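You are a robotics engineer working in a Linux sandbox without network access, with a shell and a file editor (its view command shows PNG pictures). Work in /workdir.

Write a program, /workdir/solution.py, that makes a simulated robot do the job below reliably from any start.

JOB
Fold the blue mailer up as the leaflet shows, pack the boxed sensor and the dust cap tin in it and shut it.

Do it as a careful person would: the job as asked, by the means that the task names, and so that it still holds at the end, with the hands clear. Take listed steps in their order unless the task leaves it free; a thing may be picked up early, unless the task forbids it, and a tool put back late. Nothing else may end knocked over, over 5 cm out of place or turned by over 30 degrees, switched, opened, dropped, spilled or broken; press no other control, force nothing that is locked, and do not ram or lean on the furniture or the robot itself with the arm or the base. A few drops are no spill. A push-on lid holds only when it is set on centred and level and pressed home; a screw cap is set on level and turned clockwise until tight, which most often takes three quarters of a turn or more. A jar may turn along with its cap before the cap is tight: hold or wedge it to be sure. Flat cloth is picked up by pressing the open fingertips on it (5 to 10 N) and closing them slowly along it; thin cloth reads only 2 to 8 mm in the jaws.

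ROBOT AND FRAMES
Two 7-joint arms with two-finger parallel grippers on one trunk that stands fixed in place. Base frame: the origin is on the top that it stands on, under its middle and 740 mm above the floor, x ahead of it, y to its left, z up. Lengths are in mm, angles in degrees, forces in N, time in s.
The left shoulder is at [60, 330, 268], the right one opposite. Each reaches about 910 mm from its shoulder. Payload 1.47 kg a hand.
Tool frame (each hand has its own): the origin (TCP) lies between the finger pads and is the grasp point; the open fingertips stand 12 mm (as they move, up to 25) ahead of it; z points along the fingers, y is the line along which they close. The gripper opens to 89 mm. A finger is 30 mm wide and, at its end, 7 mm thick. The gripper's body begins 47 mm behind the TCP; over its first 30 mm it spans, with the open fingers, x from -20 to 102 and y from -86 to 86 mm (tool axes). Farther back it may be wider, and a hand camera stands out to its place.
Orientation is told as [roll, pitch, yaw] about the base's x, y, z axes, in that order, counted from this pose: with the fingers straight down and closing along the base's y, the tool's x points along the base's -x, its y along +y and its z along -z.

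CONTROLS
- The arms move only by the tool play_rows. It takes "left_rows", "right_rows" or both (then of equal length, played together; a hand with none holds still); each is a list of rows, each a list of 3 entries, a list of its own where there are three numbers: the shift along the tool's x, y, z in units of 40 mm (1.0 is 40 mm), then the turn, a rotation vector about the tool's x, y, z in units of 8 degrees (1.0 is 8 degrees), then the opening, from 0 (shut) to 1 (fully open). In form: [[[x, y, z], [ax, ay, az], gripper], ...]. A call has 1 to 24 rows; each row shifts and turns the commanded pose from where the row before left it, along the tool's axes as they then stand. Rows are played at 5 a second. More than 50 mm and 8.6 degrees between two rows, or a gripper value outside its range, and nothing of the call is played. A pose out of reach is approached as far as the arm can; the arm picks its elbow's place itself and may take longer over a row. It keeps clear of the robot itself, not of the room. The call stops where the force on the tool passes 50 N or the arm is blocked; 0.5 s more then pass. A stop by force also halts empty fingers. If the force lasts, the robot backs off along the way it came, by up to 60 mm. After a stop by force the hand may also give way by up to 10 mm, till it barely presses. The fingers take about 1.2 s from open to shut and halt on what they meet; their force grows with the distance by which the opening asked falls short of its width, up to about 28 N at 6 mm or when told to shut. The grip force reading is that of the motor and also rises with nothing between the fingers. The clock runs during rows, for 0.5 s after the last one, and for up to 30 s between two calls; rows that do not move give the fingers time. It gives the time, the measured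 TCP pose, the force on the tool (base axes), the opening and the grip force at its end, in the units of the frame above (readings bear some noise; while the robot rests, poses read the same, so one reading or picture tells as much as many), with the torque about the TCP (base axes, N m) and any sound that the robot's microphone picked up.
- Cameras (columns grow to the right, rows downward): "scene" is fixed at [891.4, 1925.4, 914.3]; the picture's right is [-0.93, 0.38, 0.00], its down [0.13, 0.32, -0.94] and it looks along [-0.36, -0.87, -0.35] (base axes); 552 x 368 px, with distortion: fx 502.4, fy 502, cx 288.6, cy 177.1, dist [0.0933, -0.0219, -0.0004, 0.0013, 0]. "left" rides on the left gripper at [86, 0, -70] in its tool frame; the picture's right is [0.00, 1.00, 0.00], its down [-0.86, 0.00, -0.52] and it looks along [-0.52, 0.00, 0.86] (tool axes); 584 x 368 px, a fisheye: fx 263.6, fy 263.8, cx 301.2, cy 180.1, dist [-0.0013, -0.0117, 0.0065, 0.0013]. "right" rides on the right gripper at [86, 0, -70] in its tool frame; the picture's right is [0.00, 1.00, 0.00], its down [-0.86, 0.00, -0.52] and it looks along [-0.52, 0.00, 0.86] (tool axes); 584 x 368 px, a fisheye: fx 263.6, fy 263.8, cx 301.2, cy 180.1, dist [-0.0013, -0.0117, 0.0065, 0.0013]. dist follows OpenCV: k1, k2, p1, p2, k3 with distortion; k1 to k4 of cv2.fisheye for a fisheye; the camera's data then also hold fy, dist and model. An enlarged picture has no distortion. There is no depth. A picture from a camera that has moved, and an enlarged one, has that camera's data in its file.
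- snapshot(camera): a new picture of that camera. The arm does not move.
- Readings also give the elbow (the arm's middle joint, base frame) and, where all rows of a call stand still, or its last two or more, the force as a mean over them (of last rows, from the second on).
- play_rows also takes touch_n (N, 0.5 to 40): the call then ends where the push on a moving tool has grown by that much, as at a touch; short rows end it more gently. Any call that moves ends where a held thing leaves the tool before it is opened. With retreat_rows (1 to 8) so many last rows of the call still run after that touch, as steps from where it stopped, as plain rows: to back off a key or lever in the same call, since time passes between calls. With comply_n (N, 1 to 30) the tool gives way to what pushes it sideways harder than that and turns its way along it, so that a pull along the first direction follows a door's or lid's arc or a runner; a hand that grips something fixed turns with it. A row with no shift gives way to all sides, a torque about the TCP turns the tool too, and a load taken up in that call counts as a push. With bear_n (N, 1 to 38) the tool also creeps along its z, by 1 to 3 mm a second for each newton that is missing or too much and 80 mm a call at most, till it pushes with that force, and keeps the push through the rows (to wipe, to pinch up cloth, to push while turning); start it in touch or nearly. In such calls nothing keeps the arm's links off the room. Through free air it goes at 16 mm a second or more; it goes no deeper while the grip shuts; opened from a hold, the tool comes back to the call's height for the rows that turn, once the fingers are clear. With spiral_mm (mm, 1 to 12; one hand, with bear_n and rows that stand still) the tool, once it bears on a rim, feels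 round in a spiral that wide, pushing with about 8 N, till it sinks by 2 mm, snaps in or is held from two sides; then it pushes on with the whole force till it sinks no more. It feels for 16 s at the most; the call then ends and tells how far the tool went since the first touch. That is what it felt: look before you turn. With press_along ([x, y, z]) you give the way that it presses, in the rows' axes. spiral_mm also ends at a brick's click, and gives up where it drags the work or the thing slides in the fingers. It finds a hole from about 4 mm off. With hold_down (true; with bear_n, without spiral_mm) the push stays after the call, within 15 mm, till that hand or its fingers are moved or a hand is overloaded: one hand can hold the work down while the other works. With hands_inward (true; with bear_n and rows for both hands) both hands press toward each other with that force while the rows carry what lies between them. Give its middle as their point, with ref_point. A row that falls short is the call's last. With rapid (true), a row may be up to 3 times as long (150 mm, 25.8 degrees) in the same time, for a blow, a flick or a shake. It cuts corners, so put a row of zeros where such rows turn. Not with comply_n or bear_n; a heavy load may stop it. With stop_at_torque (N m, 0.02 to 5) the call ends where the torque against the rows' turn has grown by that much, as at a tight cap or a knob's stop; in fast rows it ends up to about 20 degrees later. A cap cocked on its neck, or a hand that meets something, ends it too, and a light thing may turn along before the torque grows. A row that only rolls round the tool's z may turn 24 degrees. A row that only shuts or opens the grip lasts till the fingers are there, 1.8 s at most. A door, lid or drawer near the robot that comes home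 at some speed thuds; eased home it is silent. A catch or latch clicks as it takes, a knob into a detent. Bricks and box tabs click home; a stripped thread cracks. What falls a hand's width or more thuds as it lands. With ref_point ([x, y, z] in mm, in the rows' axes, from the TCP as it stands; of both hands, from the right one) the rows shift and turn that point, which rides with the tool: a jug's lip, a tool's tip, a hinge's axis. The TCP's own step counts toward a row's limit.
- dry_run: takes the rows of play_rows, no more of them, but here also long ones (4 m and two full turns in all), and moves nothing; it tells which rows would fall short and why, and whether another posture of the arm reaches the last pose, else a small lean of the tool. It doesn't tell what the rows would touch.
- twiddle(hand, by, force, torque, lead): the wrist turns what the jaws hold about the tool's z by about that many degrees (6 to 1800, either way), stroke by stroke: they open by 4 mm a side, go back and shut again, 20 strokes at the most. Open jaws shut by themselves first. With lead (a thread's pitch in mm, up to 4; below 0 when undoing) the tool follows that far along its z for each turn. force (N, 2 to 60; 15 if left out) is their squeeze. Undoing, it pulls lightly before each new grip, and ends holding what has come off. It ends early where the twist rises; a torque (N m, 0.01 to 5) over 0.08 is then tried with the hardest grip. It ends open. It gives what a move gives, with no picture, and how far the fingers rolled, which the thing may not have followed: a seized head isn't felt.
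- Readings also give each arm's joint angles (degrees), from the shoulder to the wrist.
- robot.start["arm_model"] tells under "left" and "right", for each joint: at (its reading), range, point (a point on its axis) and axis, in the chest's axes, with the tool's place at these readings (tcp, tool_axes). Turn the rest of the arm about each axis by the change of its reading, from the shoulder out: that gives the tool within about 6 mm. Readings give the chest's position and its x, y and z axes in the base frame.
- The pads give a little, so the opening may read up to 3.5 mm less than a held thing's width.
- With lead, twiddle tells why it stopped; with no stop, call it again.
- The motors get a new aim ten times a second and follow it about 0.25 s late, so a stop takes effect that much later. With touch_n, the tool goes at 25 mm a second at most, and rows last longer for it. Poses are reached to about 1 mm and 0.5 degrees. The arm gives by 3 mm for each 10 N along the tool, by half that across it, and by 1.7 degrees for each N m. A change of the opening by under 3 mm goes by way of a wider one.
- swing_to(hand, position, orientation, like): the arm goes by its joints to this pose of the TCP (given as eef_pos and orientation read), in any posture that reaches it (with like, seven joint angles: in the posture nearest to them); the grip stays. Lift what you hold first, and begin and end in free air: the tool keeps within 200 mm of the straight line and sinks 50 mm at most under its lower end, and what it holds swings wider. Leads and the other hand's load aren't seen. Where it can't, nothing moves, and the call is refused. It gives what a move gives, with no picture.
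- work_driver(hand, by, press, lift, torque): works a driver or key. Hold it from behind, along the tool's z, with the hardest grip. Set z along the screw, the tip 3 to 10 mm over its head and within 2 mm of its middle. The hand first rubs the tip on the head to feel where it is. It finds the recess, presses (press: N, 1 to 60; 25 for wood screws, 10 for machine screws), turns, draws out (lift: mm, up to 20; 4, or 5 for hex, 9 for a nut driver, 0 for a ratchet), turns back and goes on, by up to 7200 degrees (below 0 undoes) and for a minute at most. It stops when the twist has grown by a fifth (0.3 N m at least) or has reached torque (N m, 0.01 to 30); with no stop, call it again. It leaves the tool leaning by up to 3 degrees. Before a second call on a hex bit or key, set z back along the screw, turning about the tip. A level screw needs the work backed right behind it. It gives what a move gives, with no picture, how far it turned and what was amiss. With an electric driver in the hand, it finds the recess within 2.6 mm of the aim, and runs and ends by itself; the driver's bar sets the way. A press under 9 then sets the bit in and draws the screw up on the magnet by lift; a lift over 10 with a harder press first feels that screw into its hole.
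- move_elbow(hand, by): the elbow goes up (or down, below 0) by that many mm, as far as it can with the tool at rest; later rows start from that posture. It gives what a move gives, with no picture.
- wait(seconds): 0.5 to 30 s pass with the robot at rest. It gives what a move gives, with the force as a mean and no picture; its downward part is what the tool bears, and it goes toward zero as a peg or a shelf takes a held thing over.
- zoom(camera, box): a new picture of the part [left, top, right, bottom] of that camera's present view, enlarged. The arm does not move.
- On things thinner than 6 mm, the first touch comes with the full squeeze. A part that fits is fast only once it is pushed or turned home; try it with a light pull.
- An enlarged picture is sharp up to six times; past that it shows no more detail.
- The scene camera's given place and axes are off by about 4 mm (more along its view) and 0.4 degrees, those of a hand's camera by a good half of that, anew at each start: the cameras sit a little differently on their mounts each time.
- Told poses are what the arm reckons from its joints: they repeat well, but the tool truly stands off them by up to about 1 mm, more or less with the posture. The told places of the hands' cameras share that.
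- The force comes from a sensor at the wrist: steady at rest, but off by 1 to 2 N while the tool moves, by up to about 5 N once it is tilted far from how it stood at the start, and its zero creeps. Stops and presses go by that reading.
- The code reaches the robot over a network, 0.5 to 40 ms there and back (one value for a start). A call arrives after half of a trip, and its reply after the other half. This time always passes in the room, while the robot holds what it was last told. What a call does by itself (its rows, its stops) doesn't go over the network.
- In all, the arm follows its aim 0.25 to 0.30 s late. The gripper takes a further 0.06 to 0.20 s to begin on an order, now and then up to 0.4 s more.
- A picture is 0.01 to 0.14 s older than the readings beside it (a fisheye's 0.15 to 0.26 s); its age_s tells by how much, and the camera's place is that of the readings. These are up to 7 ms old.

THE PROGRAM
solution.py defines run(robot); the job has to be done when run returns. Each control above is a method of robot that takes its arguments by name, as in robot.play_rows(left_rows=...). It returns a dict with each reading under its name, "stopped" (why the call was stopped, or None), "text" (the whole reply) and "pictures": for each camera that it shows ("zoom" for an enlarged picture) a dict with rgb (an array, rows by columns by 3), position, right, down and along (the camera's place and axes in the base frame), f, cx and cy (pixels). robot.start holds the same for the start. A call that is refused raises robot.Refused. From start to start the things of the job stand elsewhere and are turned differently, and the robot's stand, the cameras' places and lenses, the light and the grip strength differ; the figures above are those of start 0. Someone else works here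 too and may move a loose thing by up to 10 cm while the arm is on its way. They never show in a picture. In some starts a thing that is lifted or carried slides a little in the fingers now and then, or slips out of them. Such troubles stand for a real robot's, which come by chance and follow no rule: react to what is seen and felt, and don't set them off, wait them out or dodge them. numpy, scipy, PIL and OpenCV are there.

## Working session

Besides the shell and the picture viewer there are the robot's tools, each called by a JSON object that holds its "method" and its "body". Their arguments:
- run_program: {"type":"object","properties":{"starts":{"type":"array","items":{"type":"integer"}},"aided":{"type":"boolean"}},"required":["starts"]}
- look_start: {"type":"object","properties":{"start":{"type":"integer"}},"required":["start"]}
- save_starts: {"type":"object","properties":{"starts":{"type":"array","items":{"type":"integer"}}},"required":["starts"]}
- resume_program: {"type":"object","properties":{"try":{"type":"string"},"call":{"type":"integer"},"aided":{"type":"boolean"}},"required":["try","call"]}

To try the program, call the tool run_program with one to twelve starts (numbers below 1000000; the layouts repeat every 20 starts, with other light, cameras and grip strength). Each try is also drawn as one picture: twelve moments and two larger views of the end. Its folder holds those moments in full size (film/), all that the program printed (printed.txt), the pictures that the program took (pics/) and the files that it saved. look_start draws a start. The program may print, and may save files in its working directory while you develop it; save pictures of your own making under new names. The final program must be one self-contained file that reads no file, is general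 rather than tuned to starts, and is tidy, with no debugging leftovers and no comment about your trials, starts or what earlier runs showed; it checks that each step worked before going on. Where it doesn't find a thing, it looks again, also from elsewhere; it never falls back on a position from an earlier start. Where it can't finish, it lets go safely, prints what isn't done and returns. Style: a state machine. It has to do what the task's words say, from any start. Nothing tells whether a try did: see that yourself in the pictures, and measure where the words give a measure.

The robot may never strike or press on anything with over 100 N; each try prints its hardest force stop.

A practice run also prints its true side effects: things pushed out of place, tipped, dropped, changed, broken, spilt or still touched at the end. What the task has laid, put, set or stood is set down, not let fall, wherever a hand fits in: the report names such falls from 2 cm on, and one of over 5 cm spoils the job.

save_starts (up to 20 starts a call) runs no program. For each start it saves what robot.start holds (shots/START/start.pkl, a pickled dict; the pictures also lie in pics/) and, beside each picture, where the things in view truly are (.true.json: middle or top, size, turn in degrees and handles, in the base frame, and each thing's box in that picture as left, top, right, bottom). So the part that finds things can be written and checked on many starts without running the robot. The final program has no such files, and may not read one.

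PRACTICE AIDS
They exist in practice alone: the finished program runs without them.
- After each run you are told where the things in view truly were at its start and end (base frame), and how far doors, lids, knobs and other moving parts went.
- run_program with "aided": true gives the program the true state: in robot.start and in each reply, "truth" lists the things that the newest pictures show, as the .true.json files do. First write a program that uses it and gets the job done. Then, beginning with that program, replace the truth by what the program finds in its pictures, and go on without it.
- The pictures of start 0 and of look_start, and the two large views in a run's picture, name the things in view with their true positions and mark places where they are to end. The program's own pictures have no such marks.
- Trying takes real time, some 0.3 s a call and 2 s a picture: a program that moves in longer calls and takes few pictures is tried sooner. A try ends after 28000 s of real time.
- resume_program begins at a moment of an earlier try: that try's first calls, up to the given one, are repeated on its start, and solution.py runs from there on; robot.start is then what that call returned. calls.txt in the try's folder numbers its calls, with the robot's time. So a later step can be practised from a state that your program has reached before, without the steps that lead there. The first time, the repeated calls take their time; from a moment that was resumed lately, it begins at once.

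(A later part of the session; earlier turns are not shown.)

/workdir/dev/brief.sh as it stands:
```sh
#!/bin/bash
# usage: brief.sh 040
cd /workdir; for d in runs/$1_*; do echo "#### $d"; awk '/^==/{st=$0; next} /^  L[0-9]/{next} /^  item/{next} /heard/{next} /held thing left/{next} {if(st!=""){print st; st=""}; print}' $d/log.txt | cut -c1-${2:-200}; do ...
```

{"method": "run_program", "body": {"starts": [2,5,9,14,6,7,8,11], "aided": true}}

```text
start 2: the program ran to its end; ended at 651 s after 430 calls; force stops 0; side effects: none; picture: runs/045_start2/film.png
truly, at the start (base frame, mm): blue mailer middle [223.0, 203.0, 2.0], turned 41.0 degrees; boxed sensor middle [146.0, -41.0, 10.0], turned 140.0 degrees; blue mailer inside top [221.0, 206.0, 3.0], turned 41.0 degrees; dust cap tin middle [209.0, -164.0, 9.0], turned -14.0 degrees; blue mailer right inner wall middle [364.0, 326.0, 2.0], turned to 0.0 degrees (shut 90.0, open 0.0); blue mailer right wall top middle [339.0, 304.0, 2.0], turned to 0.0 degrees (shut 90.0, open 0.0); blue mailer right back ear middle [251.0, 337.0, 2.0], turned to 0.0 degrees (shut 90.0, open 0.0); blue mailer right outer wall middle [313.0, 282.0, 2.0], turned to -0.0 degrees (shut 90.0, open 0.0); blue mailer right lid wing middle [189.0, 394.0, 2.0], turned to 0.0 degrees (shut 90.0, open 0.0); blue mailer right front ear middle [360.0, 213.0, 2.0], turned to -0.0 degrees (shut 90.0, open 0.0); blue mailer front wall middle [279.0, 140.0, 2.0], turned to 0.0 degrees (shut 90.0, open 0.0); blue mailer back wall middle [168.0, 267.0, 2.0], turned to -0.0 degrees (shut 90.0, open 0.0); blue mailer lid middle [114.0, 329.0, 2.0], turned to -0.0 degrees (shut 90.0, open 0.0); blue mailer left front ear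 middle [196.0, 70.0, 2.0], turned to -0.0 degrees (shut 90.0, open 0.0); blue mailer tuck flap middle [62.0, 388.0, 2.0], turned to -0.0 degrees (shut 90.0, open 0.0)
truly, at the end (base frame, mm): blue mailer middle [261.0, -32.0, 2.0], turned 70.0 degrees; boxed sensor middle [298.0, -280.0, 10.0], turned -180.0 degrees; blue mailer inside top [257.0, -30.0, 3.0], turned 70.0 degrees; dust cap tin middle [289.0, -372.0, 9.0], turned -13.0 degrees; blue mailer tuck flap middle [220.0, -17.0, 154.0], turned to -15.7 degrees (shut 90.0, open 0.0); blue mailer right lid wing middle [216.0, 89.0, 87.0], turned to -21.9 degrees (shut 90.0, open 0.0); blue mailer left wall top middle [232.0, -112.0, 63.0], turned to 89.8 degrees (shut 90.0, open 0.0); blue mailer lid middle [189.0, -5.0, 83.0], turned to 83.5 degrees (shut 90.0, open 0.0); blue mailer front wall middle [311.0, -50.0, 32.0], turned to 91.1 degrees (shut 90.0, open 0.0); blue mailer left outer wall middle [230.0, -115.0, 32.0], turned to 89.5 degrees (shut 90.0, open 0.0); blue mailer left inner wall middle [233.0, -108.0, 33.0], turned to 89.5 degrees (shut 90.0, open 0.0); blue mailer left lid wing middle [155.0, -99.0, 83.0], turned to -0.8 degrees (shut 90.0, open 0.0); blue mailer right back ear middle [231.0, 92.0, 27.0], turned to 26.9 degrees (shut 90.0, open 0.0); blue mailer left back ear middle [172.0, -90.0, 38.0], turned to 89.1 degrees (shut 90.0, open 0.0); blue mailer right front ear middle [317.0, 37.0, 30.0], turned to 92.1 degrees (shut 90.0, open 0.0); blue mailer back wall middle [187.0, -5.0, 20.0], turned to 36.6 degrees (shut 90.0, open 0.0)
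truly, parts that move: blue mailer right inner wall turns from 90 (shut) to 0 (open) degrees: 0 at the start, 0 to 1.2 on the way, 1.1 at the end; blue mailer right wall top turns from 90 (shut) to 0 (open) degrees: 0 at the start, -0.7 to 2 on the way, 1.1 at the end; blue mailer right back ear turns from 90 (shut) to 0 (open) degrees: 0 at the start, 0 to 27 on the way, 26.9 at the end; blue mailer right outer wall turns from 90 (shut) to 0 (open) degrees: -0 at the start, -0.1 to 3.1 on the way, 0.2 at the end; blue mailer right lid wing turns from 90 (shut) to 0 (open) degrees: 0 at the start, -22.2 to 1 on the way, -21.9 at the end; blue mailer right front ear turns from 90 (shut) to 0 (open) degrees: -0 at the start, -19.3 to 160 on the way, 92.1 at the end; blue mailer front wall turns from 90 (shut) to 0 (open) degrees: 0 at the start, 0 to 144.9 on the way, 91.1 at the end; blue mailer back wall turns from 90 (shut) to 0 (open) degrees: -0 at the start, -0 to 67.9 on the way, 36.6 at the end

start 5: the program ran to its end; ended at 721 s after 444 calls; force stops 0; side effects: none; picture: runs/045_start5/film.png
truly, at the start (base frame, mm): blue mailer middle [261.0, 89.0, 2.0], turned 79.0 degrees; boxed sensor middle [69.0, -140.0, 10.0], turned -63.0 degrees; blue mailer inside top [258.0, 90.0, 3.0], turned 79.0 degrees; dust cap tin middle [336.0, -177.0, 9.0], turned 170.0 degrees; blue mailer right front ear middle [364.0, 179.0, 2.0], turned to -0.0 degrees (shut 90.0, open 0.0); blue mailer front wall middle [343.0, 72.0, 2.0], turned to 0.0 degrees (shut 90.0, open 0.0); blue mailer right outer wall middle [285.0, 206.0, 2.0], turned to -0.0 degrees (shut 90.0, open 0.0); blue mailer right wall top middle [292.0, 239.0, 2.0],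 turned to 0.0 degrees (shut 90.0, open 0.0); blue mailer left front ear middle [321.0, -34.0, 2.0], turned to -0.0 degrees (shut 90.0, open 0.0); blue mailer right inner wall middle [298.0, 271.0, 2.0], turned to 0.0 degrees (shut 90.0, open 0.0); blue mailer left inner wall middle [225.0, -94.0, 2.0], turned to 0.0 degrees (shut 90.0, open 0.0); blue mailer right back ear middle [202.0, 212.0, 2.0], turned to 0.0 degrees (shut 90.0, open 0.0); blue mailer back wall middle [179.0, 106.0, 2.0], turned to -0.0 degrees (shut 90.0, open 0.0); blue mailer left wall top middle [231.0, -61.0, 2.0], turned to 0.0 degrees (shut 90.0, open 0.0); blue mailer left outer wall middle [238.0, -28.0, 2.0], turned to -0.0 degrees (shut 90.0, open 0.0); blue mailer left back ear middle [159.0, -1.0, 2.0], turned to 0.0 degrees (shut 90.0, open 0.0)
truly, at the end (base frame, mm): blue mailer right wall top middle [225.0, 154.0, 62.0], turned to 92.6 degrees (shut 90.0, open 0.0); blue mailer right front ear middle [251.0, 169.0, 31.0], turned to 89.5 degrees (shut 90.0, open 0.0)
truly, parts that move: blue mailer right front ear turns from 90 (shut) to 0 (open) degrees: -0 at the start, -18.9 to 156.5 on the way, 89.5 at the end; blue mailer front wall turns from 90 (shut) to 0 (open) degrees: 0 at the start, 0 to 144.8 on the way, 89.1 at the end; blue mailer right outer wall turns from 90 (shut) to 0 (open) degrees: -0 at the start, -0 to 90.4 on the way, 89.6 at the end; blue mailer right wall top turns from 90 (shut) to 0 (open) degrees: 0 at the start, -0.6 to 98 on the way, 92.6 at the end; blue mailer left front ear turns from 90 (shut) to 0 (open) degrees: -0 at the start, -18.9 to 159.8 on the way, 89.5 at the end; blue mailer right inner wall turns from 90 (shut) to 0 (open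) degrees: 0 at the start, 0 to 108.7 on the way, 86.8 at the end; blue mailer left inner wall turns from 90 (shut) to 0 (open) degrees: 0 at the start, 0 to 109.7 on the way, 88.1 at the end; blue mailer right back ear turns from 90 (shut) to 0 (open) degrees: 0 at the start, -27.8 to 160.6 on the way, 89.5 at the end

start 9: the program ran to its end; ended at 738 s after 466 calls; force stops 0; side effects: none; picture: runs/045_start9/film.png
truly, at the start (base frame, mm): blue mailer middle [229.0, 176.0, 2.0], turned 104.0 degrees; boxed sensor middle [134.0, -203.0, 10.0], turned 99.0 degrees; blue mailer inside top [225.0, 175.0, 3.0], turned 104.0 degrees; dust cap tin middle [237.0, -219.0, 9.0], turned 64.0 degrees; blue mailer front wall middle [310.0, 196.0, 2.0], turned to 0.0 degrees (shut 90.0, open 0.0); blue mailer left front ear middle [335.0, 90.0, 2.0], turned to -0.0 degrees (shut 90.0, open 0.0); blue mailer right front ear middle [284.0, 301.0, 2.0], turned to -0.0 degrees (shut 90.0, open 0.0); blue mailer left outer wall middle [257.0, 60.0, 2.0], turned to -0.0 degrees (shut 90.0, open 0.0); blue mailer left inner wall middle [272.0, -5.0, 2.0], turned to 0.0 degrees (shut 90.0, open 0.0); blue mailer left wall top middle [265.0, 27.0, 2.0], turned to 0.0 degrees (shut 90.0, open 0.0); blue mailer right outer wall middle [201.0, 292.0, 2.0], turned to -0.0 degrees (shut 90.0, open 0.0); blue mailer back wall middle [147.0, 156.0, 2.0], turned to -0.0 degrees (shut 90.0, open 0.0); blue mailer right wall top middle [193.0, 325.0, 2.0], turned to 0.0 degrees (shut 90.0, open 0.0); blue mailer left back ear middle [174.0, 51.0, 2.0], turned to 0.0 degrees (shut 90.0, open 0.0); blue mailer right back ear middle [123.0, 262.0, 2.0],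 turned to 0.0 degrees (shut 90.0, open 0.0); blue mailer right inner wall middle [185.0, 357.0, 2.0], turned to 0.0 degrees (shut 90.0, open 0.0)
truly, at the end (base frame, mm): blue mailer middle [265.0, 79.0, 2.0], turned 120.0 degrees; blue mailer right wall top middle [223.0, 153.0, 62.0], turned to 92.7 degrees (shut 90.0, open 0.0)
truly, parts that move: blue mailer front wall turns from 90 (shut) to 0 (open) degrees: 0 at the start, 0 to 144.4 on the way, 89.1 at the end; blue mailer left front ear turns from 90 (shut) to 0 (open) degrees: -0 at the start, -18 to 159.8 on the way, 89.5 at the end; blue mailer right front ear turns from 90 (shut) to 0 (open) degrees: -0 at the start, -18 to 160 on the way, 89.5 at the end; blue mailer left outer wall turns from 90 (shut) to 0 (open) degrees: -0 at the start, -0.3 to 90.4 on the way, 89.6 at the end; blue mailer left inner wall turns from 90 (shut) to 0 (open) degrees: 0 at the start, 0 to 109.5 on the way, 86.7 at the end; blue mailer left wall top turns from 90 (shut) to 0 (open) degrees: 0 at the start, 0 to 95.9 on the way, 92.7 at the end; blue mailer right outer wall turns from 90 (shut) to 0 (open) degrees: -0 at the start, -0 to 90.5 on the way, 89.6 at the end; blue mailer back wall turns from 90 (shut) to 0 (open) degrees: -0 at the start, -0 to 147.9 on the way, 91.2 at the end

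start 14: the program ran to its end; ended at 174 s after 140 calls; force stops 3, the hardest at 50 N; side effects: none; picture: runs/045_start14/film.png
truly, at the start (base frame, mm): blue mailer middle [147.0, 163.0, 2.0], turned 59.0 degrees; boxed sensor middle [189.0, -192.0, 10.0], turned 147.0 degrees; blue mailer inside top [144.0, 165.0, 3.0], turned 59.0 degrees; dust cap tin middle [99.0, 9.0, 12.0], turned 115.0 degrees; blue mailer front wall middle [219.0, 121.0, 2.0], turned to 0.0 degrees (shut 90.0, open 0.0); blue mailer right front ear middle [274.0, 214.0, 2.0], turned to -0.0 degrees (shut 90.0, open 0.0); blue mailer right inner wall middle [243.0, 323.0, 2.0], turned to 0.0 degrees (shut 90.0, open 0.0); blue mailer left front ear middle [163.0, 28.0, 2.0], turned to -0.0 degrees (shut 90.0, open 0.0); blue mailer right wall top middle [226.0, 295.0, 2.0], turned to 0.0 degrees (shut 90.0, open 0.0); blue mailer right outer wall middle [208.0, 266.0, 2.0], turned to -0.0 degrees (shut 90.0, open 0.0); blue mailer right back ear middle [132.0, 299.0, 2.0], turned to 0.0 degrees (shut 90.0, open 0.0); blue mailer left outer wall middle [86.0, 61.0, 2.0], turned to -0.0 degrees (shut 90.0, open 0.0); blue mailer left wall top middle [69.0, 32.0, 2.0], turned to 0.0 degrees (shut 90.0, open 0.0); blue mailer left inner wall middle [52.0, 4.0, 2.0], turned to 0.0 degrees (shut 90.0, open 0.0)
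truly, at the end (base frame, mm): blue mailer middle [207.0, 112.0, 2.0], turned 68.0 degrees; boxed sensor middle [298.0, -280.0, 10.0], turned 180.0 degrees; blue mailer inside top [203.0, 114.0, 3.0], turned 68.0 degrees; blue mailer left back ear middle [90.0, 42.0, 2.0], turned to 0.0 degrees (shut 90.0, open 0.0); blue mailer back wall middle [128.0, 143.0, 2.0], turned to 0.0 degrees (shut 90.0, open 0.0); blue mailer left lid wing middle [15.0, 81.0, 2.0], turned to 0.2 degrees (shut 90.0, open 0.0); blue mailer left outer wall middle [163.0, 2.0, 2.0], turned to 0.0 degrees (shut 90.0, open 0.0); blue mailer lid middle [52.0, 173.0, 2.0], turned to -0.0 degrees (shut 90.0, open 0.0); blue mailer left wall top middle [150.0, -30.0, 2.0], turned to -0.0 degrees (shut 90.0, open 0.0); blue mailer left inner wall middle [138.0, -61.0, 2.0], turned to -0.0 degrees (shut 90.0, open 0.0); blue mailer left front ear middle [244.0, -19.0, 2.0], turned to 0.1 degrees (shut 90.0, open 0.0); blue mailer right back ear middle [170.0, 243.0, 2.0], turned to 0.3 degrees (shut 90.0, open 0.0); blue mailer tuck flap middle [-21.0, 202.0, 2.0], turned to 0.0 degrees (shut 90.0, open 0.0); blue mailer front wall middle [284.0, 81.0, 2.0], turned to 0.2 degrees (shut 90.0, open 0.0); blue mailer right lid wing middle [88.0, 266.0, 2.0], turned to 0.2 degrees (shut 90.0, open 0.0); blue mailer right front ear middle [323.0, 183.0, 2.0], turned to 0.3 degrees (shut 90.0, open 0.0)
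truly, parts that move: blue mailer front wall turns from 90 (shut) to 0 (open) degrees: 0 at the start, 0 to 0.3 on the way, 0.2 at the end; blue mailer right front ear turns from 90 (shut) to 0 (open) degrees: -0 at the start, -0 to 0.3 on the way, 0.3 at the end; blue mailer right inner wall turns from 90 (shut) to 0 (open) degrees: 0 at the start, 0 to 0 on the way, -0 at the end; blue mailer left front ear turns from 90 (shut) to 0 (open) degrees: -0 at the start, -0 to 0.1 on the way, 0.1 at the end; blue mailer right wall top turns from 90 (shut) to 0 (open) degrees: 0 at the start, 0 to 0 on the way, -0 at the end; blue mailer right outer wall turns from 90 (shut) to 0 (open) degrees: -0 at the start, -0 to 0.3 on the way, 0.1 at the end; blue mailer right back ear turns from 90 (shut) to 0 (open) degrees: 0 at the start, 0 to 0.3 on the way, 0.3 at the end; blue mailer left outer wall turns from 90 (shut) to 0 (open) degrees: -0 at the start, -0 to 0.5 on the way, 0 at the end

start 6: the program ran to its end; ended at 216 s after 163 calls; force stops 3, the hardest at 50 N; side effects: none; picture: runs/045_start6/film.png
truly, at the start (base frame, mm): blue mailer middle [211.0, 130.0, 2.0], turned 90.0 degrees; boxed sensor middle [317.0, -60.0, 10.0], turned 67.0 degrees; blue mailer inside top [207.0, 130.0, 3.0], turned 90.0 degrees; dust cap tin middle [302.0, -199.0, 9.0], turned 39.0 degrees; blue mailer right front ear middle [293.0, 239.0, 2.0], turned to -0.0 degrees (shut 90.0, open 0.0); blue mailer front wall middle [295.0, 131.0, 2.0], turned to 0.0 degrees (shut 90.0, open 0.0); blue mailer right wall top middle [210.0, 283.0, 2.0], turned to 0.0 degrees (shut 90.0, open 0.0); blue mailer right outer wall middle [211.0, 249.0, 2.0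], turned to -0.0 degrees (shut 90.0, open 0.0); blue mailer right inner wall middle [210.0, 317.0, 2.0], turned to 0.0 degrees (shut 90.0, open 0.0); blue mailer left inner wall middle [212.0, -56.0, 2.0], turned to 0.0 degrees (shut 90.0, open 0.0); blue mailer left front ear middle [295.0, 23.0, 2.0], turned to -0.0 degrees (shut 90.0, open 0.0); blue mailer left wall top middle [212.0, -22.0, 2.0], turned to 0.0 degrees (shut 90.0, open 0.0); blue mailer left outer wall middle [212.0, 11.0, 2.0], turned to -0.0 degrees (shut 90.0, open 0.0); blue mailer right back ear middle [128.0, 238.0, 2.0], turned to 0.0 degrees (shut 90.0, open 0.0); blue mailer back wall middle [127.0, 130.0, 2.0], turned to -0.0 degrees (shut 90.0, open 0.0); blue mailer left back ear middle [129.0, 21.0, 2.0], turned to 0.0 degrees (shut 90.0, open 0.0)
truly, at the end (base frame, mm): blue mailer middle [245.0, 80.0, 2.0], turned 94.0 degrees; boxed sensor middle [298.0, -280.0, 10.0], turned 1.0 degrees; blue mailer inside top [241.0, 80.0, 3.0], turned 94.0 degrees; dust cap tin middle [289.0, -371.0, 9.0], turned 36.0 degrees; blue mailer back wall middle [161.0, 75.0, 2.0], turned to 0.0 degrees (shut 90.0, open 0.0); blue mailer lid middle [78.0, 70.0, 2.0], turned to -0.0 degrees (shut 90.0, open 0.0); blue mailer right back ear middle [155.0, 183.0, 2.0], turned to 0.5 degrees (shut 90.0, open 0.0); blue mailer right lid wing middle [72.0, 169.0, 2.0], turned to 0.1 degrees (shut 90.0, open 0.0); blue mailer left back ear middle [169.0, -33.0, 2.0], turned to 0.1 degrees (shut 90.0, open 0.0); blue mailer left lid wing middle [84.0, -30.0, 2.0], turned to 0.1 degrees (shut 90.0, open 0.0); blue mailer right outer wall middle [237.0, 199.0, 2.0], turned to 0.3 degrees (shut 90.0, open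 0.0); blue mailer tuck flap middle [0.0, 65.0, 2.0], turned to 0.0 degrees (shut 90.0, open 0.0); blue mailer left outer wall middle [252.0, -39.0, 2.0], turned to 0.0 degrees (shut 90.0, open 0.0); blue mailer right wall top middle [235.0, 232.0, 2.0], turned to -0.0 degrees (shut 90.0, open 0.0); blue mailer front wall middle [328.0, 85.0, 2.0], turned to 0.0 degrees (shut 90.0, open 0.0); blue mailer left wall top middle [254.0, -73.0, 2.0], turned to -0.0 degrees (shut 90.0, open 0.0)
truly, parts that move: blue mailer right front ear turns from 90 (shut) to 0 (open) degrees: -0 at the start, -0 to 0.4 on the way, 0.4 at the end; blue mailer front wall turns from 90 (shut) to 0 (open) degrees: 0 at the start, 0 to 0.4 on the way, 0 at the end; blue mailer right wall top turns from 90 (shut) to 0 (open) degrees: 0 at the start, 0 to 0 on the way, -0 at the end; blue mailer right outer wall turns from 90 (shut) to 0 (open) degrees: -0 at the start, -0 to 0.3 on the way, 0.3 at the end; blue mailer right inner wall turns from 90 (shut) to 0 (open) degrees: 0 at the start, 0 to 0 on the way, -0 at the end; blue mailer left inner wall turns from 90 (shut) to 0 (open) degrees: 0 at the start, 0 to 0 on the way, 0 at the end; blue mailer left front ear turns from 90 (shut) to 0 (open) degrees: -0 at the start, -0 to 0.3 on the way, 0.3 at the end; blue mailer left wall top turns from 90 (shut) to 0 (open) degrees: 0 at the start, -0.1 to 0 on the way, -0 at the end

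start 7: the program ran to its end; ended at 523 s after 333 calls; force stops 0; side effects: none; picture: runs/045_start7/film.png
truly, at the start (base frame, mm): blue mailer middle [326.0, 239.0, 2.0], turned 129.0 degrees; boxed sensor middle [319.0, -157.0, 10.0], turned 97.0 degrees; blue mailer inside top [322.0, 236.0, 3.0], turned 129.0 degrees; dust cap tin middle [347.0, 10.0, 9.0], turned -101.0 degrees; blue mailer right front ear middle [322.0, 375.0, 2.0], turned to -0.0 degrees (shut 90.0, open 0.0); blue mailer front wall middle [391.0, 291.0, 2.0], turned to 0.0 degrees (shut 90.0, open 0.0); blue mailer left inner wall middle [442.0, 94.0, 2.0], turned to 0.0 degrees (shut 90.0, open 0.0); blue mailer right outer wall middle [251.0, 332.0, 2.0], turned to -0.0 degrees (shut 90.0, open 0.0); blue mailer right wall top middle [230.0, 358.0, 2.0], turned to 0.0 degrees (shut 90.0, open 0.0); blue mailer left front ear middle [458.0, 206.0, 2.0], turned to -0.0 degrees (shut 90.0, open 0.0); blue mailer left wall top middle [421.0, 120.0, 2.0], turned to -0.0 degrees (shut 90.0, open 0.0); blue mailer right inner wall middle [209.0, 384.0, 2.0], turned to 0.0 degrees (shut 90.0, open 0.0); blue mailer left back ear middle [329.0, 103.0, 2.0], turned to 0.0 degrees (shut 90.0, open 0.0); blue mailer left outer wall middle [400.0, 146.0, 2.0], turned to -0.0 degrees (shut 90.0, open 0.0); blue mailer left lid wing middle [258.0, 57.0, 2.0], turned to 0.0 degrees (shut 90.0, open 0.0); blue mailer right back ear middle [193.0, 272.0, 2.0], turned to 0.0 degrees (shut 90.0, open 0.0)
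truly, at the end (base frame, mm): blue mailer middle [259.0, 33.0, 2.0], turned 110.0 degrees; boxed sensor middle [295.0, -280.0, 10.0], turned 0.0 degrees; blue mailer inside top [256.0, 32.0, 3.0], turned 110.0 degrees; dust cap tin middle [289.0, -372.0, 9.0], turned -98.0 degrees; blue mailer right front ear middle [277.0, 155.0, 30.0], turned to -7.7 degrees (shut 90.0, open 0.0); blue mailer tuck flap middle [204.0, 13.0, 192.0], turned to -0.2 degrees (shut 90.0, open 0.0); blue mailer right lid wing middle [166.0, 104.0, 114.0], turned to -6.3 degrees (shut 90.0, open 0.0); blue mailer front wall middle [311.0, 52.0, 32.0], turned to 86.5 degrees (shut 90.0, open 0.0); blue mailer left lid wing middle [237.0, -81.0, 114.0], turned to 3.3 degrees (shut 90.0, open 0.0); blue mailer lid middle [202.0, 12.0, 114.0], turned to 9.8 degrees (shut 90.0, open 0.0); blue mailer right outer wall middle [218.0, 145.0, 2.0], turned to 0.6 degrees (shut 90.0, open 0.0); blue mailer left inner wall middle [293.0, -60.0, 68.0], turned to 72.0 degrees (shut 90.0, open 0.0); blue mailer right wall top middle [207.0, 177.0, 2.0], turned to 1.0 degrees (shut 90.0, open 0.0); blue mailer right inner wall middle [195.0, 208.0, 4.0], turned to 1.0 degrees (shut 90.0, open 0.0); blue mailer right back ear middle [164.0, 113.0, 30.0], turned to -11.7 degrees (shut 90.0, open 0.0); blue mailer left front ear middle [318.0, -36.0, 32.0], turned to 89.4 degrees (shut 90.0, open 0.0)
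truly, parts that move: blue mailer right front ear turns from 90 (shut) to 0 (open) degrees: -0 at the start, -19.6 to -0 on the way, -7.7 at the end; blue mailer front wall turns from 90 (shut) to 0 (open) degrees: 0 at the start, 0 to 145 on the way, 86.5 at the end; blue mailer left inner wall turns from 90 (shut) to 0 (open) degrees: 0 at the start, 0 to 122.5 on the way, 72 at the end; blue mailer right outer wall turns from 90 (shut) to 0 (open) degrees: -0 at the start, -0 to 3.7 on the way, 0.6 at the end; blue mailer right wall top turns from 90 (shut) to 0 (open) degrees: 0 at the start, -0.6 to 1.5 on the way, 1 at the end; blue mailer left front ear turns from 90 (shut) to 0 (open) degrees: -0 at the start, -19.6 to 159.7 on the way, 89.4 at the end; blue mailer left wall top turns from 90 (shut) to 0 (open) degrees: -0 at the start, -0 to 60.8 on the way, 32.6 at the end; blue mailer right inner wall turns from 90 (shut) to 0 (open) degrees: 0 at the start, 0 to 1.1 on the way, 1 at the end

start 8: the program ran to its end; ended at 730 s after 464 calls; force stops 1, the hardest at 50 N; side effects: none; picture: runs/045_start8/film.png
truly, at the start (base frame, mm): blue mailer middle [257.0, 184.0, 2.0], turned 118.0 degrees; boxed sensor middle [191.0, -59.0, 10.0], turned 1.0 degrees; blue mailer inside top [253.0, 182.0, 3.0], turned 118.0 degrees; dust cap tin middle [391.0, -120.0, 9.0], turned 144.0 degrees; blue mailer left inner wall middle [345.0, 20.0, 2.0], turned to 0.0 degrees (shut 90.0, open 0.0); blue mailer left wall top middle [329.0, 49.0, 2.0], turned to 0.0 degrees (shut 90.0, open 0.0); blue mailer left front ear middle [381.0, 128.0, 2.0], turned to -0.0 degrees (shut 90.0, open 0.0); blue mailer front wall middle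 [330.0, 224.0, 2.0], turned to 0.0 degrees (shut 90.0, open 0.0); blue mailer left outer wall middle [313.0, 79.0, 2.0], turned to -0.0 degrees (shut 90.0, open 0.0); blue mailer right front ear middle [278.0, 318.0, 2.0], turned to -0.0 degrees (shut 90.0, open 0.0); blue mailer right outer wall middle [200.0, 289.0, 2.0], turned to -0.0 degrees (shut 90.0, open 0.0); blue mailer left back ear middle [235.0, 49.0, 2.0], turned to 0.0 degrees (shut 90.0, open 0.0); blue mailer right wall top middle [184.0, 318.0, 2.0], turned to 0.0 degrees (shut 90.0, open 0.0); blue mailer right inner wall middle [168.0, 348.0, 2.0], turned to 0.0 degrees (shut 90.0, open 0.0); blue mailer back wall middle [183.0, 144.0, 2.0], turned to -0.0 degrees (shut 90.0, open 0.0); blue mailer right back ear middle [132.0, 240.0, 2.0], turned to 0.0 degrees (shut 90.0, open 0.0)
truly, at the end (base frame, mm): blue mailer right wall top middle [225.0, 153.0, 62.0], turned to 91.2 degrees (shut 90.0, open 0.0); blue mailer right front ear middle [251.0, 168.0, 31.0], turned to 89.5 degrees (shut 90.0, open 0.0)
truly, parts that move: blue mailer left inner wall turns from 90 (shut) to 0 (open) degrees: 0 at the start, 0 to 109.4 on the way, 86.8 at the end; blue mailer left wall top turns from 90 (shut) to 0 (open) degrees: 0 at the start, 0 to 97.4 on the way, 92.5 at the end; blue mailer left front ear turns from 90 (shut) to 0 (open) degrees: -0 at the start, -18.9 to 161.8 on the way, 89.5 at the end; blue mailer front wall turns from 90 (shut) to 0 (open) degrees: 0 at the start, 0 to 144.8 on the way, 89.1 at the end; blue mailer left outer wall turns from 90 (shut) to 0 (open) degrees: -0 at the start, -0 to 90.4 on the way, 89.6 at the end; blue mailer right front ear turns from 90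 (shut) to 0 (open) degrees: -0 at the start, -18.9 to 159.8 on the way, 89.5 at the end; blue mailer right outer wall turns from 90 (shut) to 0 (open) degrees: -0 at the start, -0 to 90.4 on the way, 89.5 at the end; blue mailer left back ear turns from 90 (shut) to 0 (open) degrees: 0 at the start, -27.8 to 152.1 on the way, 89.5 at the end

start 11: the program ran to its end; ended at 728 s after 460 calls; force stops 1, the hardest at 50 N; side effects: none; picture: runs/045_start11/film.png
truly, at the start (base frame, mm): blue mailer middle [221.0, 192.0, 2.0], turned 100.0 degrees; boxed sensor middle [306.0, -237.0, 10.0], turned -62.0 degrees; blue mailer inside top [217.0, 191.0, 3.0], turned 100.0 degrees; dust cap tin middle [205.0, -197.0, 9.0], turned 150.0 degrees; blue mailer front wall middle [303.0, 207.0, 2.0], turned to 0.0 degrees (shut 90.0, open 0.0); blue mailer right front ear middle [283.0, 314.0, 2.0], turned to -0.0 degrees (shut 90.0, open 0.0); blue mailer left front ear middle [322.0, 100.0, 2.0], turned to -0.0 degrees (shut 90.0, open 0.0); blue mailer left inner wall middle [255.0, 9.0, 2.0], turned to 0.0 degrees (shut 90.0, open 0.0); blue mailer right outer wall middle [200.0, 309.0, 2.0], turned to -0.0 degrees (shut 90.0, open 0.0); blue mailer left wall top middle [249.0, 42.0, 2.0], turned to 0.0 degrees (shut 90.0, open 0.0); blue mailer right wall top middle [194.0, 343.0, 2.0], turned to 0.0 degrees (shut 90.0, open 0.0); blue mailer left outer wall middle [243.0, 75.0, 2.0], turned to -0.0 degrees (shut 90.0, open 0.0); blue mailer right inner wall middle [188.0, 375.0, 2.0], turned to 0.0 degrees (shut 90.0, open 0.0); blue mailer back wall middle [138.0, 177.0, 2.0], turned to -0.0 degrees (shut 90.0, open 0.0); blue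 mailer right back ear middle [120.0, 284.0, 2.0], turned to 0.0 degrees (shut 90.0, open 0.0); blue mailer left back ear middle [159.0, 71.0, 2.0], turned to 0.0 degrees (shut 90.0, open 0.0)
truly, at the end (base frame, mm): blue mailer right wall top middle [224.0, 153.0, 62.0], turned to 91.0 degrees (shut 90.0, open 0.0)
truly, parts that move: blue mailer front wall turns from 90 (shut) to 0 (open) degrees: 0 at the start, 0 to 144.7 on the way, 89.1 at the end; blue mailer right front ear turns from 90 (shut) to 0 (open) degrees: -0 at the start, -18.6 to 157.3 on the way, 89.5 at the end; blue mailer left front ear turns from 90 (shut) to 0 (open) degrees: -0 at the start, -18.6 to 161.8 on the way, 89.5 at the end; blue mailer left inner wall turns from 90 (shut) to 0 (open) degrees: 0 at the start, 0 to 109.4 on the way, 86.6 at the end; blue mailer right outer wall turns from 90 (shut) to 0 (open) degrees: -0 at the start, -0 to 90.4 on the way, 89.5 at the end; blue mailer left wall top turns from 90 (shut) to 0 (open) degrees: 0 at the start, -0.1 to 98 on the way, 92.7 at the end; blue mailer right wall top turns from 90 (shut) to 0 (open) degrees: 0 at the start, -0.5 to 98 on the way, 91 at the end; blue mailer left outer wall turns from 90 (shut) to 0 (open) degrees: -0 at the start, -0.4 to 90.4 on the way, 89.6 at the end
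```

```bash
cd /workdir && sh dev/brief.sh 045 230
```

```text
#### runs/045_start11
== raise the back wall call111 t163.9 real352
    STOP 185.4 stopped in row 3 (left hand): the force on the tool passed its limit a raise_back
Could not raise the back wall: the right hand was stopped: stopped in row 3 (left hand): the force on the tool passed its limit at 50 N (the readings are from after the stop); the commanded pose is now the measured one.
== shut the lid call438 t675.4 real1536
The mailer is folded, packed and shut.
end t 727.8 real 1639
#### runs/045_start14
== raise the front wall call65 t88.8 real163
    STOP 101.8 stopped in row 3 (left hand): the force on the tool passed its limit a raise_front/drag
Could not raise the front wall: the left hand was stopped: stopped in row 3 (left hand): the force on the tool passed its limit at 50 N (the readings are from after the stop); the commanded pose is now the measured one.
== raise the front wall call80 t104.4 real196
    STOP 113.0 stopped in row 3 (left hand): the force on the tool passed its limit a raise_front/drag
Could not raise the front wall: the left hand was stopped: stopped in row 3 (left hand): the force on the tool passed its limit at 50 N (the readings are from after the stop); the commanded pose is now the measured one.
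== raise the front wall call93 t115.7 real223
    STOP 161.5 stopped in row 5 (right hand): the force on the tool passed its limit  raise_front/lift_front_edge
Could not raise the front wall: the left hand was stopped: stopped in row 5 (right hand): the force on the tool passed its limit at 50 N (the readings are from after the stop); the commanded pose is now the measured one.
    REACH 166.6 withdraw ["right hand out of reach, approached as far as the arm can: row 4 (row 4: the arm would meet the robot's body; short by 5.0 mm and 0.0 degrees)"] [array([ 74.,  -0.,  12., 148., -91.,  26.,  37.])] [array
    REACH 173.6 withdraw ["right hand out of reach, approached as far as the arm can: row 3 (row 3: the arm would meet the robot's body; short by 32.0 mm and 0.0 degrees)"] [array([ 25., -27.,  65., 158., -46.,   8.,   5.])] [arra
Not done: raise the front wall, set the front wall, raise the back wall, fold the left ears, lock the left wall, fold the right ears, lock the right wall, pack the sensor, pack the tin, fold the right wing, fold the tuck flap, fol
end t 173.6 real 342
#### runs/045_start2
== make room call23 t38.7 real60
Could not make room: the boxed sensor did not get to its place.
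== fold the right ears call273 t427.6 real814
Could not fold the right ears: the mailer is not seen as it should be.
== fold the right ears call340 t534.7 real1068
Could not fold the right ears: the mailer is not seen as it should be.
== fold the right ears call384 t592.3 real1228
Could not fold the right ears: the mailer is not seen as it should be.
Not done: fold the right ears, lock the right wall, pack the sensor, pack the tin, fold the right wing, fold the tuck flap, fold the left wing, check the flaps, shut the lid.
end t 650.9 real 1391
#### runs/045_start5
== shut the lid call422 t668.6 real1508
The mailer is folded, packed and shut.
end t 721.5 real 1608
#### runs/045_start6
== raise the front wall call66 t92.5 real149
    STOP 118.3 stopped in row 6 (right hand): the force on the tool passed its limit  raise_front/lift_front_edge
Could not raise the front wall: the left hand was stopped: stopped in row 6 (right hand): the force on the tool passed its limit at 50 N (the readings are from after the stop); the commanded pose is now the measured one.
== raise the front wall call92 t123.5 real217
    STOP 141.2 stopped in row 3 (left hand): the force on the tool passed its limit a raise_front/drag
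Could not raise the front wall: the left hand was stopped: stopped in row 3 (left hand): the force on the tool passed its limit at 50 N (the readings are from after the stop); the commanded pose is now the measured one.
== raise the front wall call108 t143.9 real251
    l t192.0 F[ 32.   2. -11.] gap48.8 raise_front/lift_front_edge
    STOP 205.7 stopped in row 6 (right hand): the force on the tool passed its limit  raise_front/lift_front_edge
Could not raise the front wall: the left hand was stopped: stopped in row 6 (right hand): the force on the tool passed its limit at 50 N (the readings are from after the stop); the commanded pose is now the measured one.
    REACH 210.9 withdraw ["right hand out of reach, approached as far as the arm can: row 4 (row 4: the arm would meet the robot's body; short by 20.0 mm and 0.0 degrees)"] [array([ 88.,   0.,  -2., 149., -87.,  31.,  40.])] [arra
    REACH 215.5 withdraw ["right hand out of reach, approached as far as the arm can: row 1 (row 1: the arm would meet the robot's body; short by 23.0 mm and 0.0 degrees)"] [array([ 88.,   0.,  -2., 149., -87.,  31.,  41.])] [arra
Not done: raise the front wall, set the front wall, raise the back wall, fold the left ears, lock the left wall, fold the right ears, lock the right wall, pack the sensor, pack the tin, fold the right wing, fold the tuck flap, fol
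end t 215.5 real 392
#### runs/045_start7
== raise the front wall call53 t85.9 real141
Could not raise the front wall: the right hand finds nothing to bear on.
== lock the left wall call224 t360.0 real719
    REACH 364.9 lock_side/raise_side ["right hand out of reach, approached as far as the arm can: row 10 (row 10: the arm would meet the robot's body; short by 5.0 mm and 0.0 degrees)"] [array([ -8., -47.,  20., 177.,  64.,  81., 
Could not lock the left wall: the side wall's tabs do not hold.
== lock the left wall call258 t419.7 real848
Could not lock the left wall: the side wall's inner half does not go down.
== lock the left wall call285 t456.1 real911
Could not lock the left wall: the side wall's tabs do not hold.
Not done: lock the left wall, fold the right ears, lock the right wall, pack the sensor, pack the tin, fold the right wing, fold the tuck flap, fold the left wing, check the flaps, shut the lid.
end t 522.7 real 1082
#### runs/045_start8
== raise the back wall call109 t159.5 real330
    STOP 179.9 stopped in row 3 (left hand): the force on the tool passed its limit a raise_back
Could not raise the back wall: the right hand was stopped: stopped in row 3 (left hand): the force on the tool passed its limit at 50 N (the readings are from after the stop); the commanded pose is now the measured one.
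== shut the lid call442 t677.5 real1492
The mailer is folded, packed and shut.
end t 729.8 real 1589
#### runs/045_start9
== raise the front wall call54 t79.6 real126
Could not raise the front wall: the right hand finds nothing to bear on.
== shut the lid call444 t686.0 real1459
The mailer is folded, packed and shut.
end t 738.3 real 1554
```

```bash
cd /workdir && ls runs/045_start14 | head -30; sed -n 66,84p runs/045_start14/calls.txt | cut -c1-250; grep -n "" runs/045_start14/log.txt | cut -c1-220
```

```text
calls.txt
film
film.png
log.txt
look1.pkl
look10.pkl
look2.pkl
look3.pkl
look4.pkl
look5.pkl
look6.pkl
look7.pkl
look8.pkl
look9.pkl
pics
printed.txt
solution.py
state0.pkl
state23.pkl
state65.pkl
state80.pkl
state93.pkl
66 89.9 s wait
67 89.9 s snapshot
68 89.9 s snapshot
69 91.5 s play_rows
70 93.7 s play_rows
71 95.9 s swing_to
72 97.1 s play_rows
73 98.1 s wait
74 98.1 s snapshot
75 98.1 s snapshot
76 99.2 s play_rows
77 100.8 s play_rows
78 101.8 s play_rows
79 103.1 s play_rows
80 104.4 s play_rows
81 105.4 s wait
82 105.4 s snapshot
83 105.5 s snapshot
84 106.5 s play_rows
1:== find the things call0 t0.0 real0
2:  L1 t36 [147. 164.  59.] err[1.1 0.4 0.3] ag0.94 o151821 d0.2 
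3:== make room call23 t35.9 real62
4:  item boxed sensor [ 189. -191.  148.] share0.73 err[0.4 0.8] z10.0 tilt0 
5:  item boxed sensor [ 190. -133.  151.] share0.72 err[-0.5  1.2] z10.0 tilt0 
6:  item boxed sensor [ 191. -133.  150.] share0.72 err[0.2 1.2] z10.0 tilt0 
7:  item boxed sensor [ 298. -279.  180.] share0.72 err[-0.1  0.8] z10.0 tilt0 
8:  item dust cap tin [99. 10.  0.] share0.82 err[-0.2  0.9] z12.0 tilt0 in box [-157.5  -37. ]
9:  item dust cap tin [ 288. -372.    0.] share0.82 err[0.6 0.6] z9.0 tilt0 
10:== raise the front wall call65 t88.8 real163
11:  L2 t90 [148. 164.  59.] err[1.6 0.3 0.1] ag0.96 o14594 d0.5 
12:  L3 t98 [145. 165.  59.] err[0.6 2.3 0.3] ag0.97 o113623 d0.3 
13:    STOP 101.8 stopped in row 3 (left hand): the force on the tool passed its limit a raise_front/drag
14:Could not raise the front wall: the left hand was stopped: stopped in row 3 (left hand): the force on the tool passed its limit at 50 N (the readings are from after the stop); the commanded pose is now the measured on
15:== raise the front wall call80 t104.4 real196
16:  L4 t105 [149. 162.  60.] err[-0.1  2.3  0.1] ag0.95 o64179 d0.3 
17:  L5 t109 [149. 162.  60.] err[0.3 2.  0.1] ag0.93 o115025 d0.3 
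18:    STOP 113.0 stopped in row 3 (left hand): the force on the tool passed its limit a raise_front/drag
19:Could not raise the front wall: the left hand was stopped: stopped in row 3 (left hand): the force on the tool passed its limit at 50 N (the readings are from after the stop); the commanded pose is now the measured on
20:== raise the front wall call93 t115.7 real223
21:  L6 t117 [157. 157.  61.] err[0.5 2.6 0. ] ag0.94 o67329 d0.3 
22:  L7 t122 [159. 157.  61.] err[ 2.1  0.7 -0.1] ag0.96 o109536 d0.5 
23:    STOP 126.1 stopped in row 3 (left hand): the held thing left the tool; the comman raise_front/drag
24:    STOP 129.6 stopped in row 3 (left hand): the held thing left the tool; the comman raise_front/drag
25:  L8 t132 [209. 109.  69.] err[1.2 0.6 0.6] ag0.98 o49527 d0.4 
26:  L9 t142 [210. 110.  69.] err[ 2.1 -0.7  0.8] ag0.97 o101297 d0.3 
27:  L10 t156 [210. 112.  69.] err[2.1 1.2 0.5] ag0.86 o164200 d0.5 
28:    STOP 161.5 stopped in row 5 (right hand): the force on the tool passed its limit  raise_front/lift_front_edge
29:Could not raise the front wall: the left hand was stopped: stopped in row 5 (right hand): the force on the tool passed its limit at 50 N (the readings are from after the stop); the commanded pose is now the measured o
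30:    REACH 166.6 withdraw ["right hand out of reach, approached as far as the arm can: row 4 (row 4: the arm would meet the robot's body; short by 5.0 mm and 0.0 degrees)"] [array([ 74.,  -0.,  12., 148., -91.,  26.,  
31:    REACH 173.6 withdraw ["right hand out of reach, approached as far as the arm can: row 3 (row 3: the arm would meet the robot's body; short by 32.0 mm and 0.0 degrees)"] [array([ 25., -27.,  65., 158., -46.,   8., 
32:Not done: raise the front wall, set the front wall, raise the back wall, fold the left ears, lock the left wall, fold the right ears, lock the right wall, pack the sensor, pack the tin, fold the right wing, fold the t
33:end t 173.6 real 342
```

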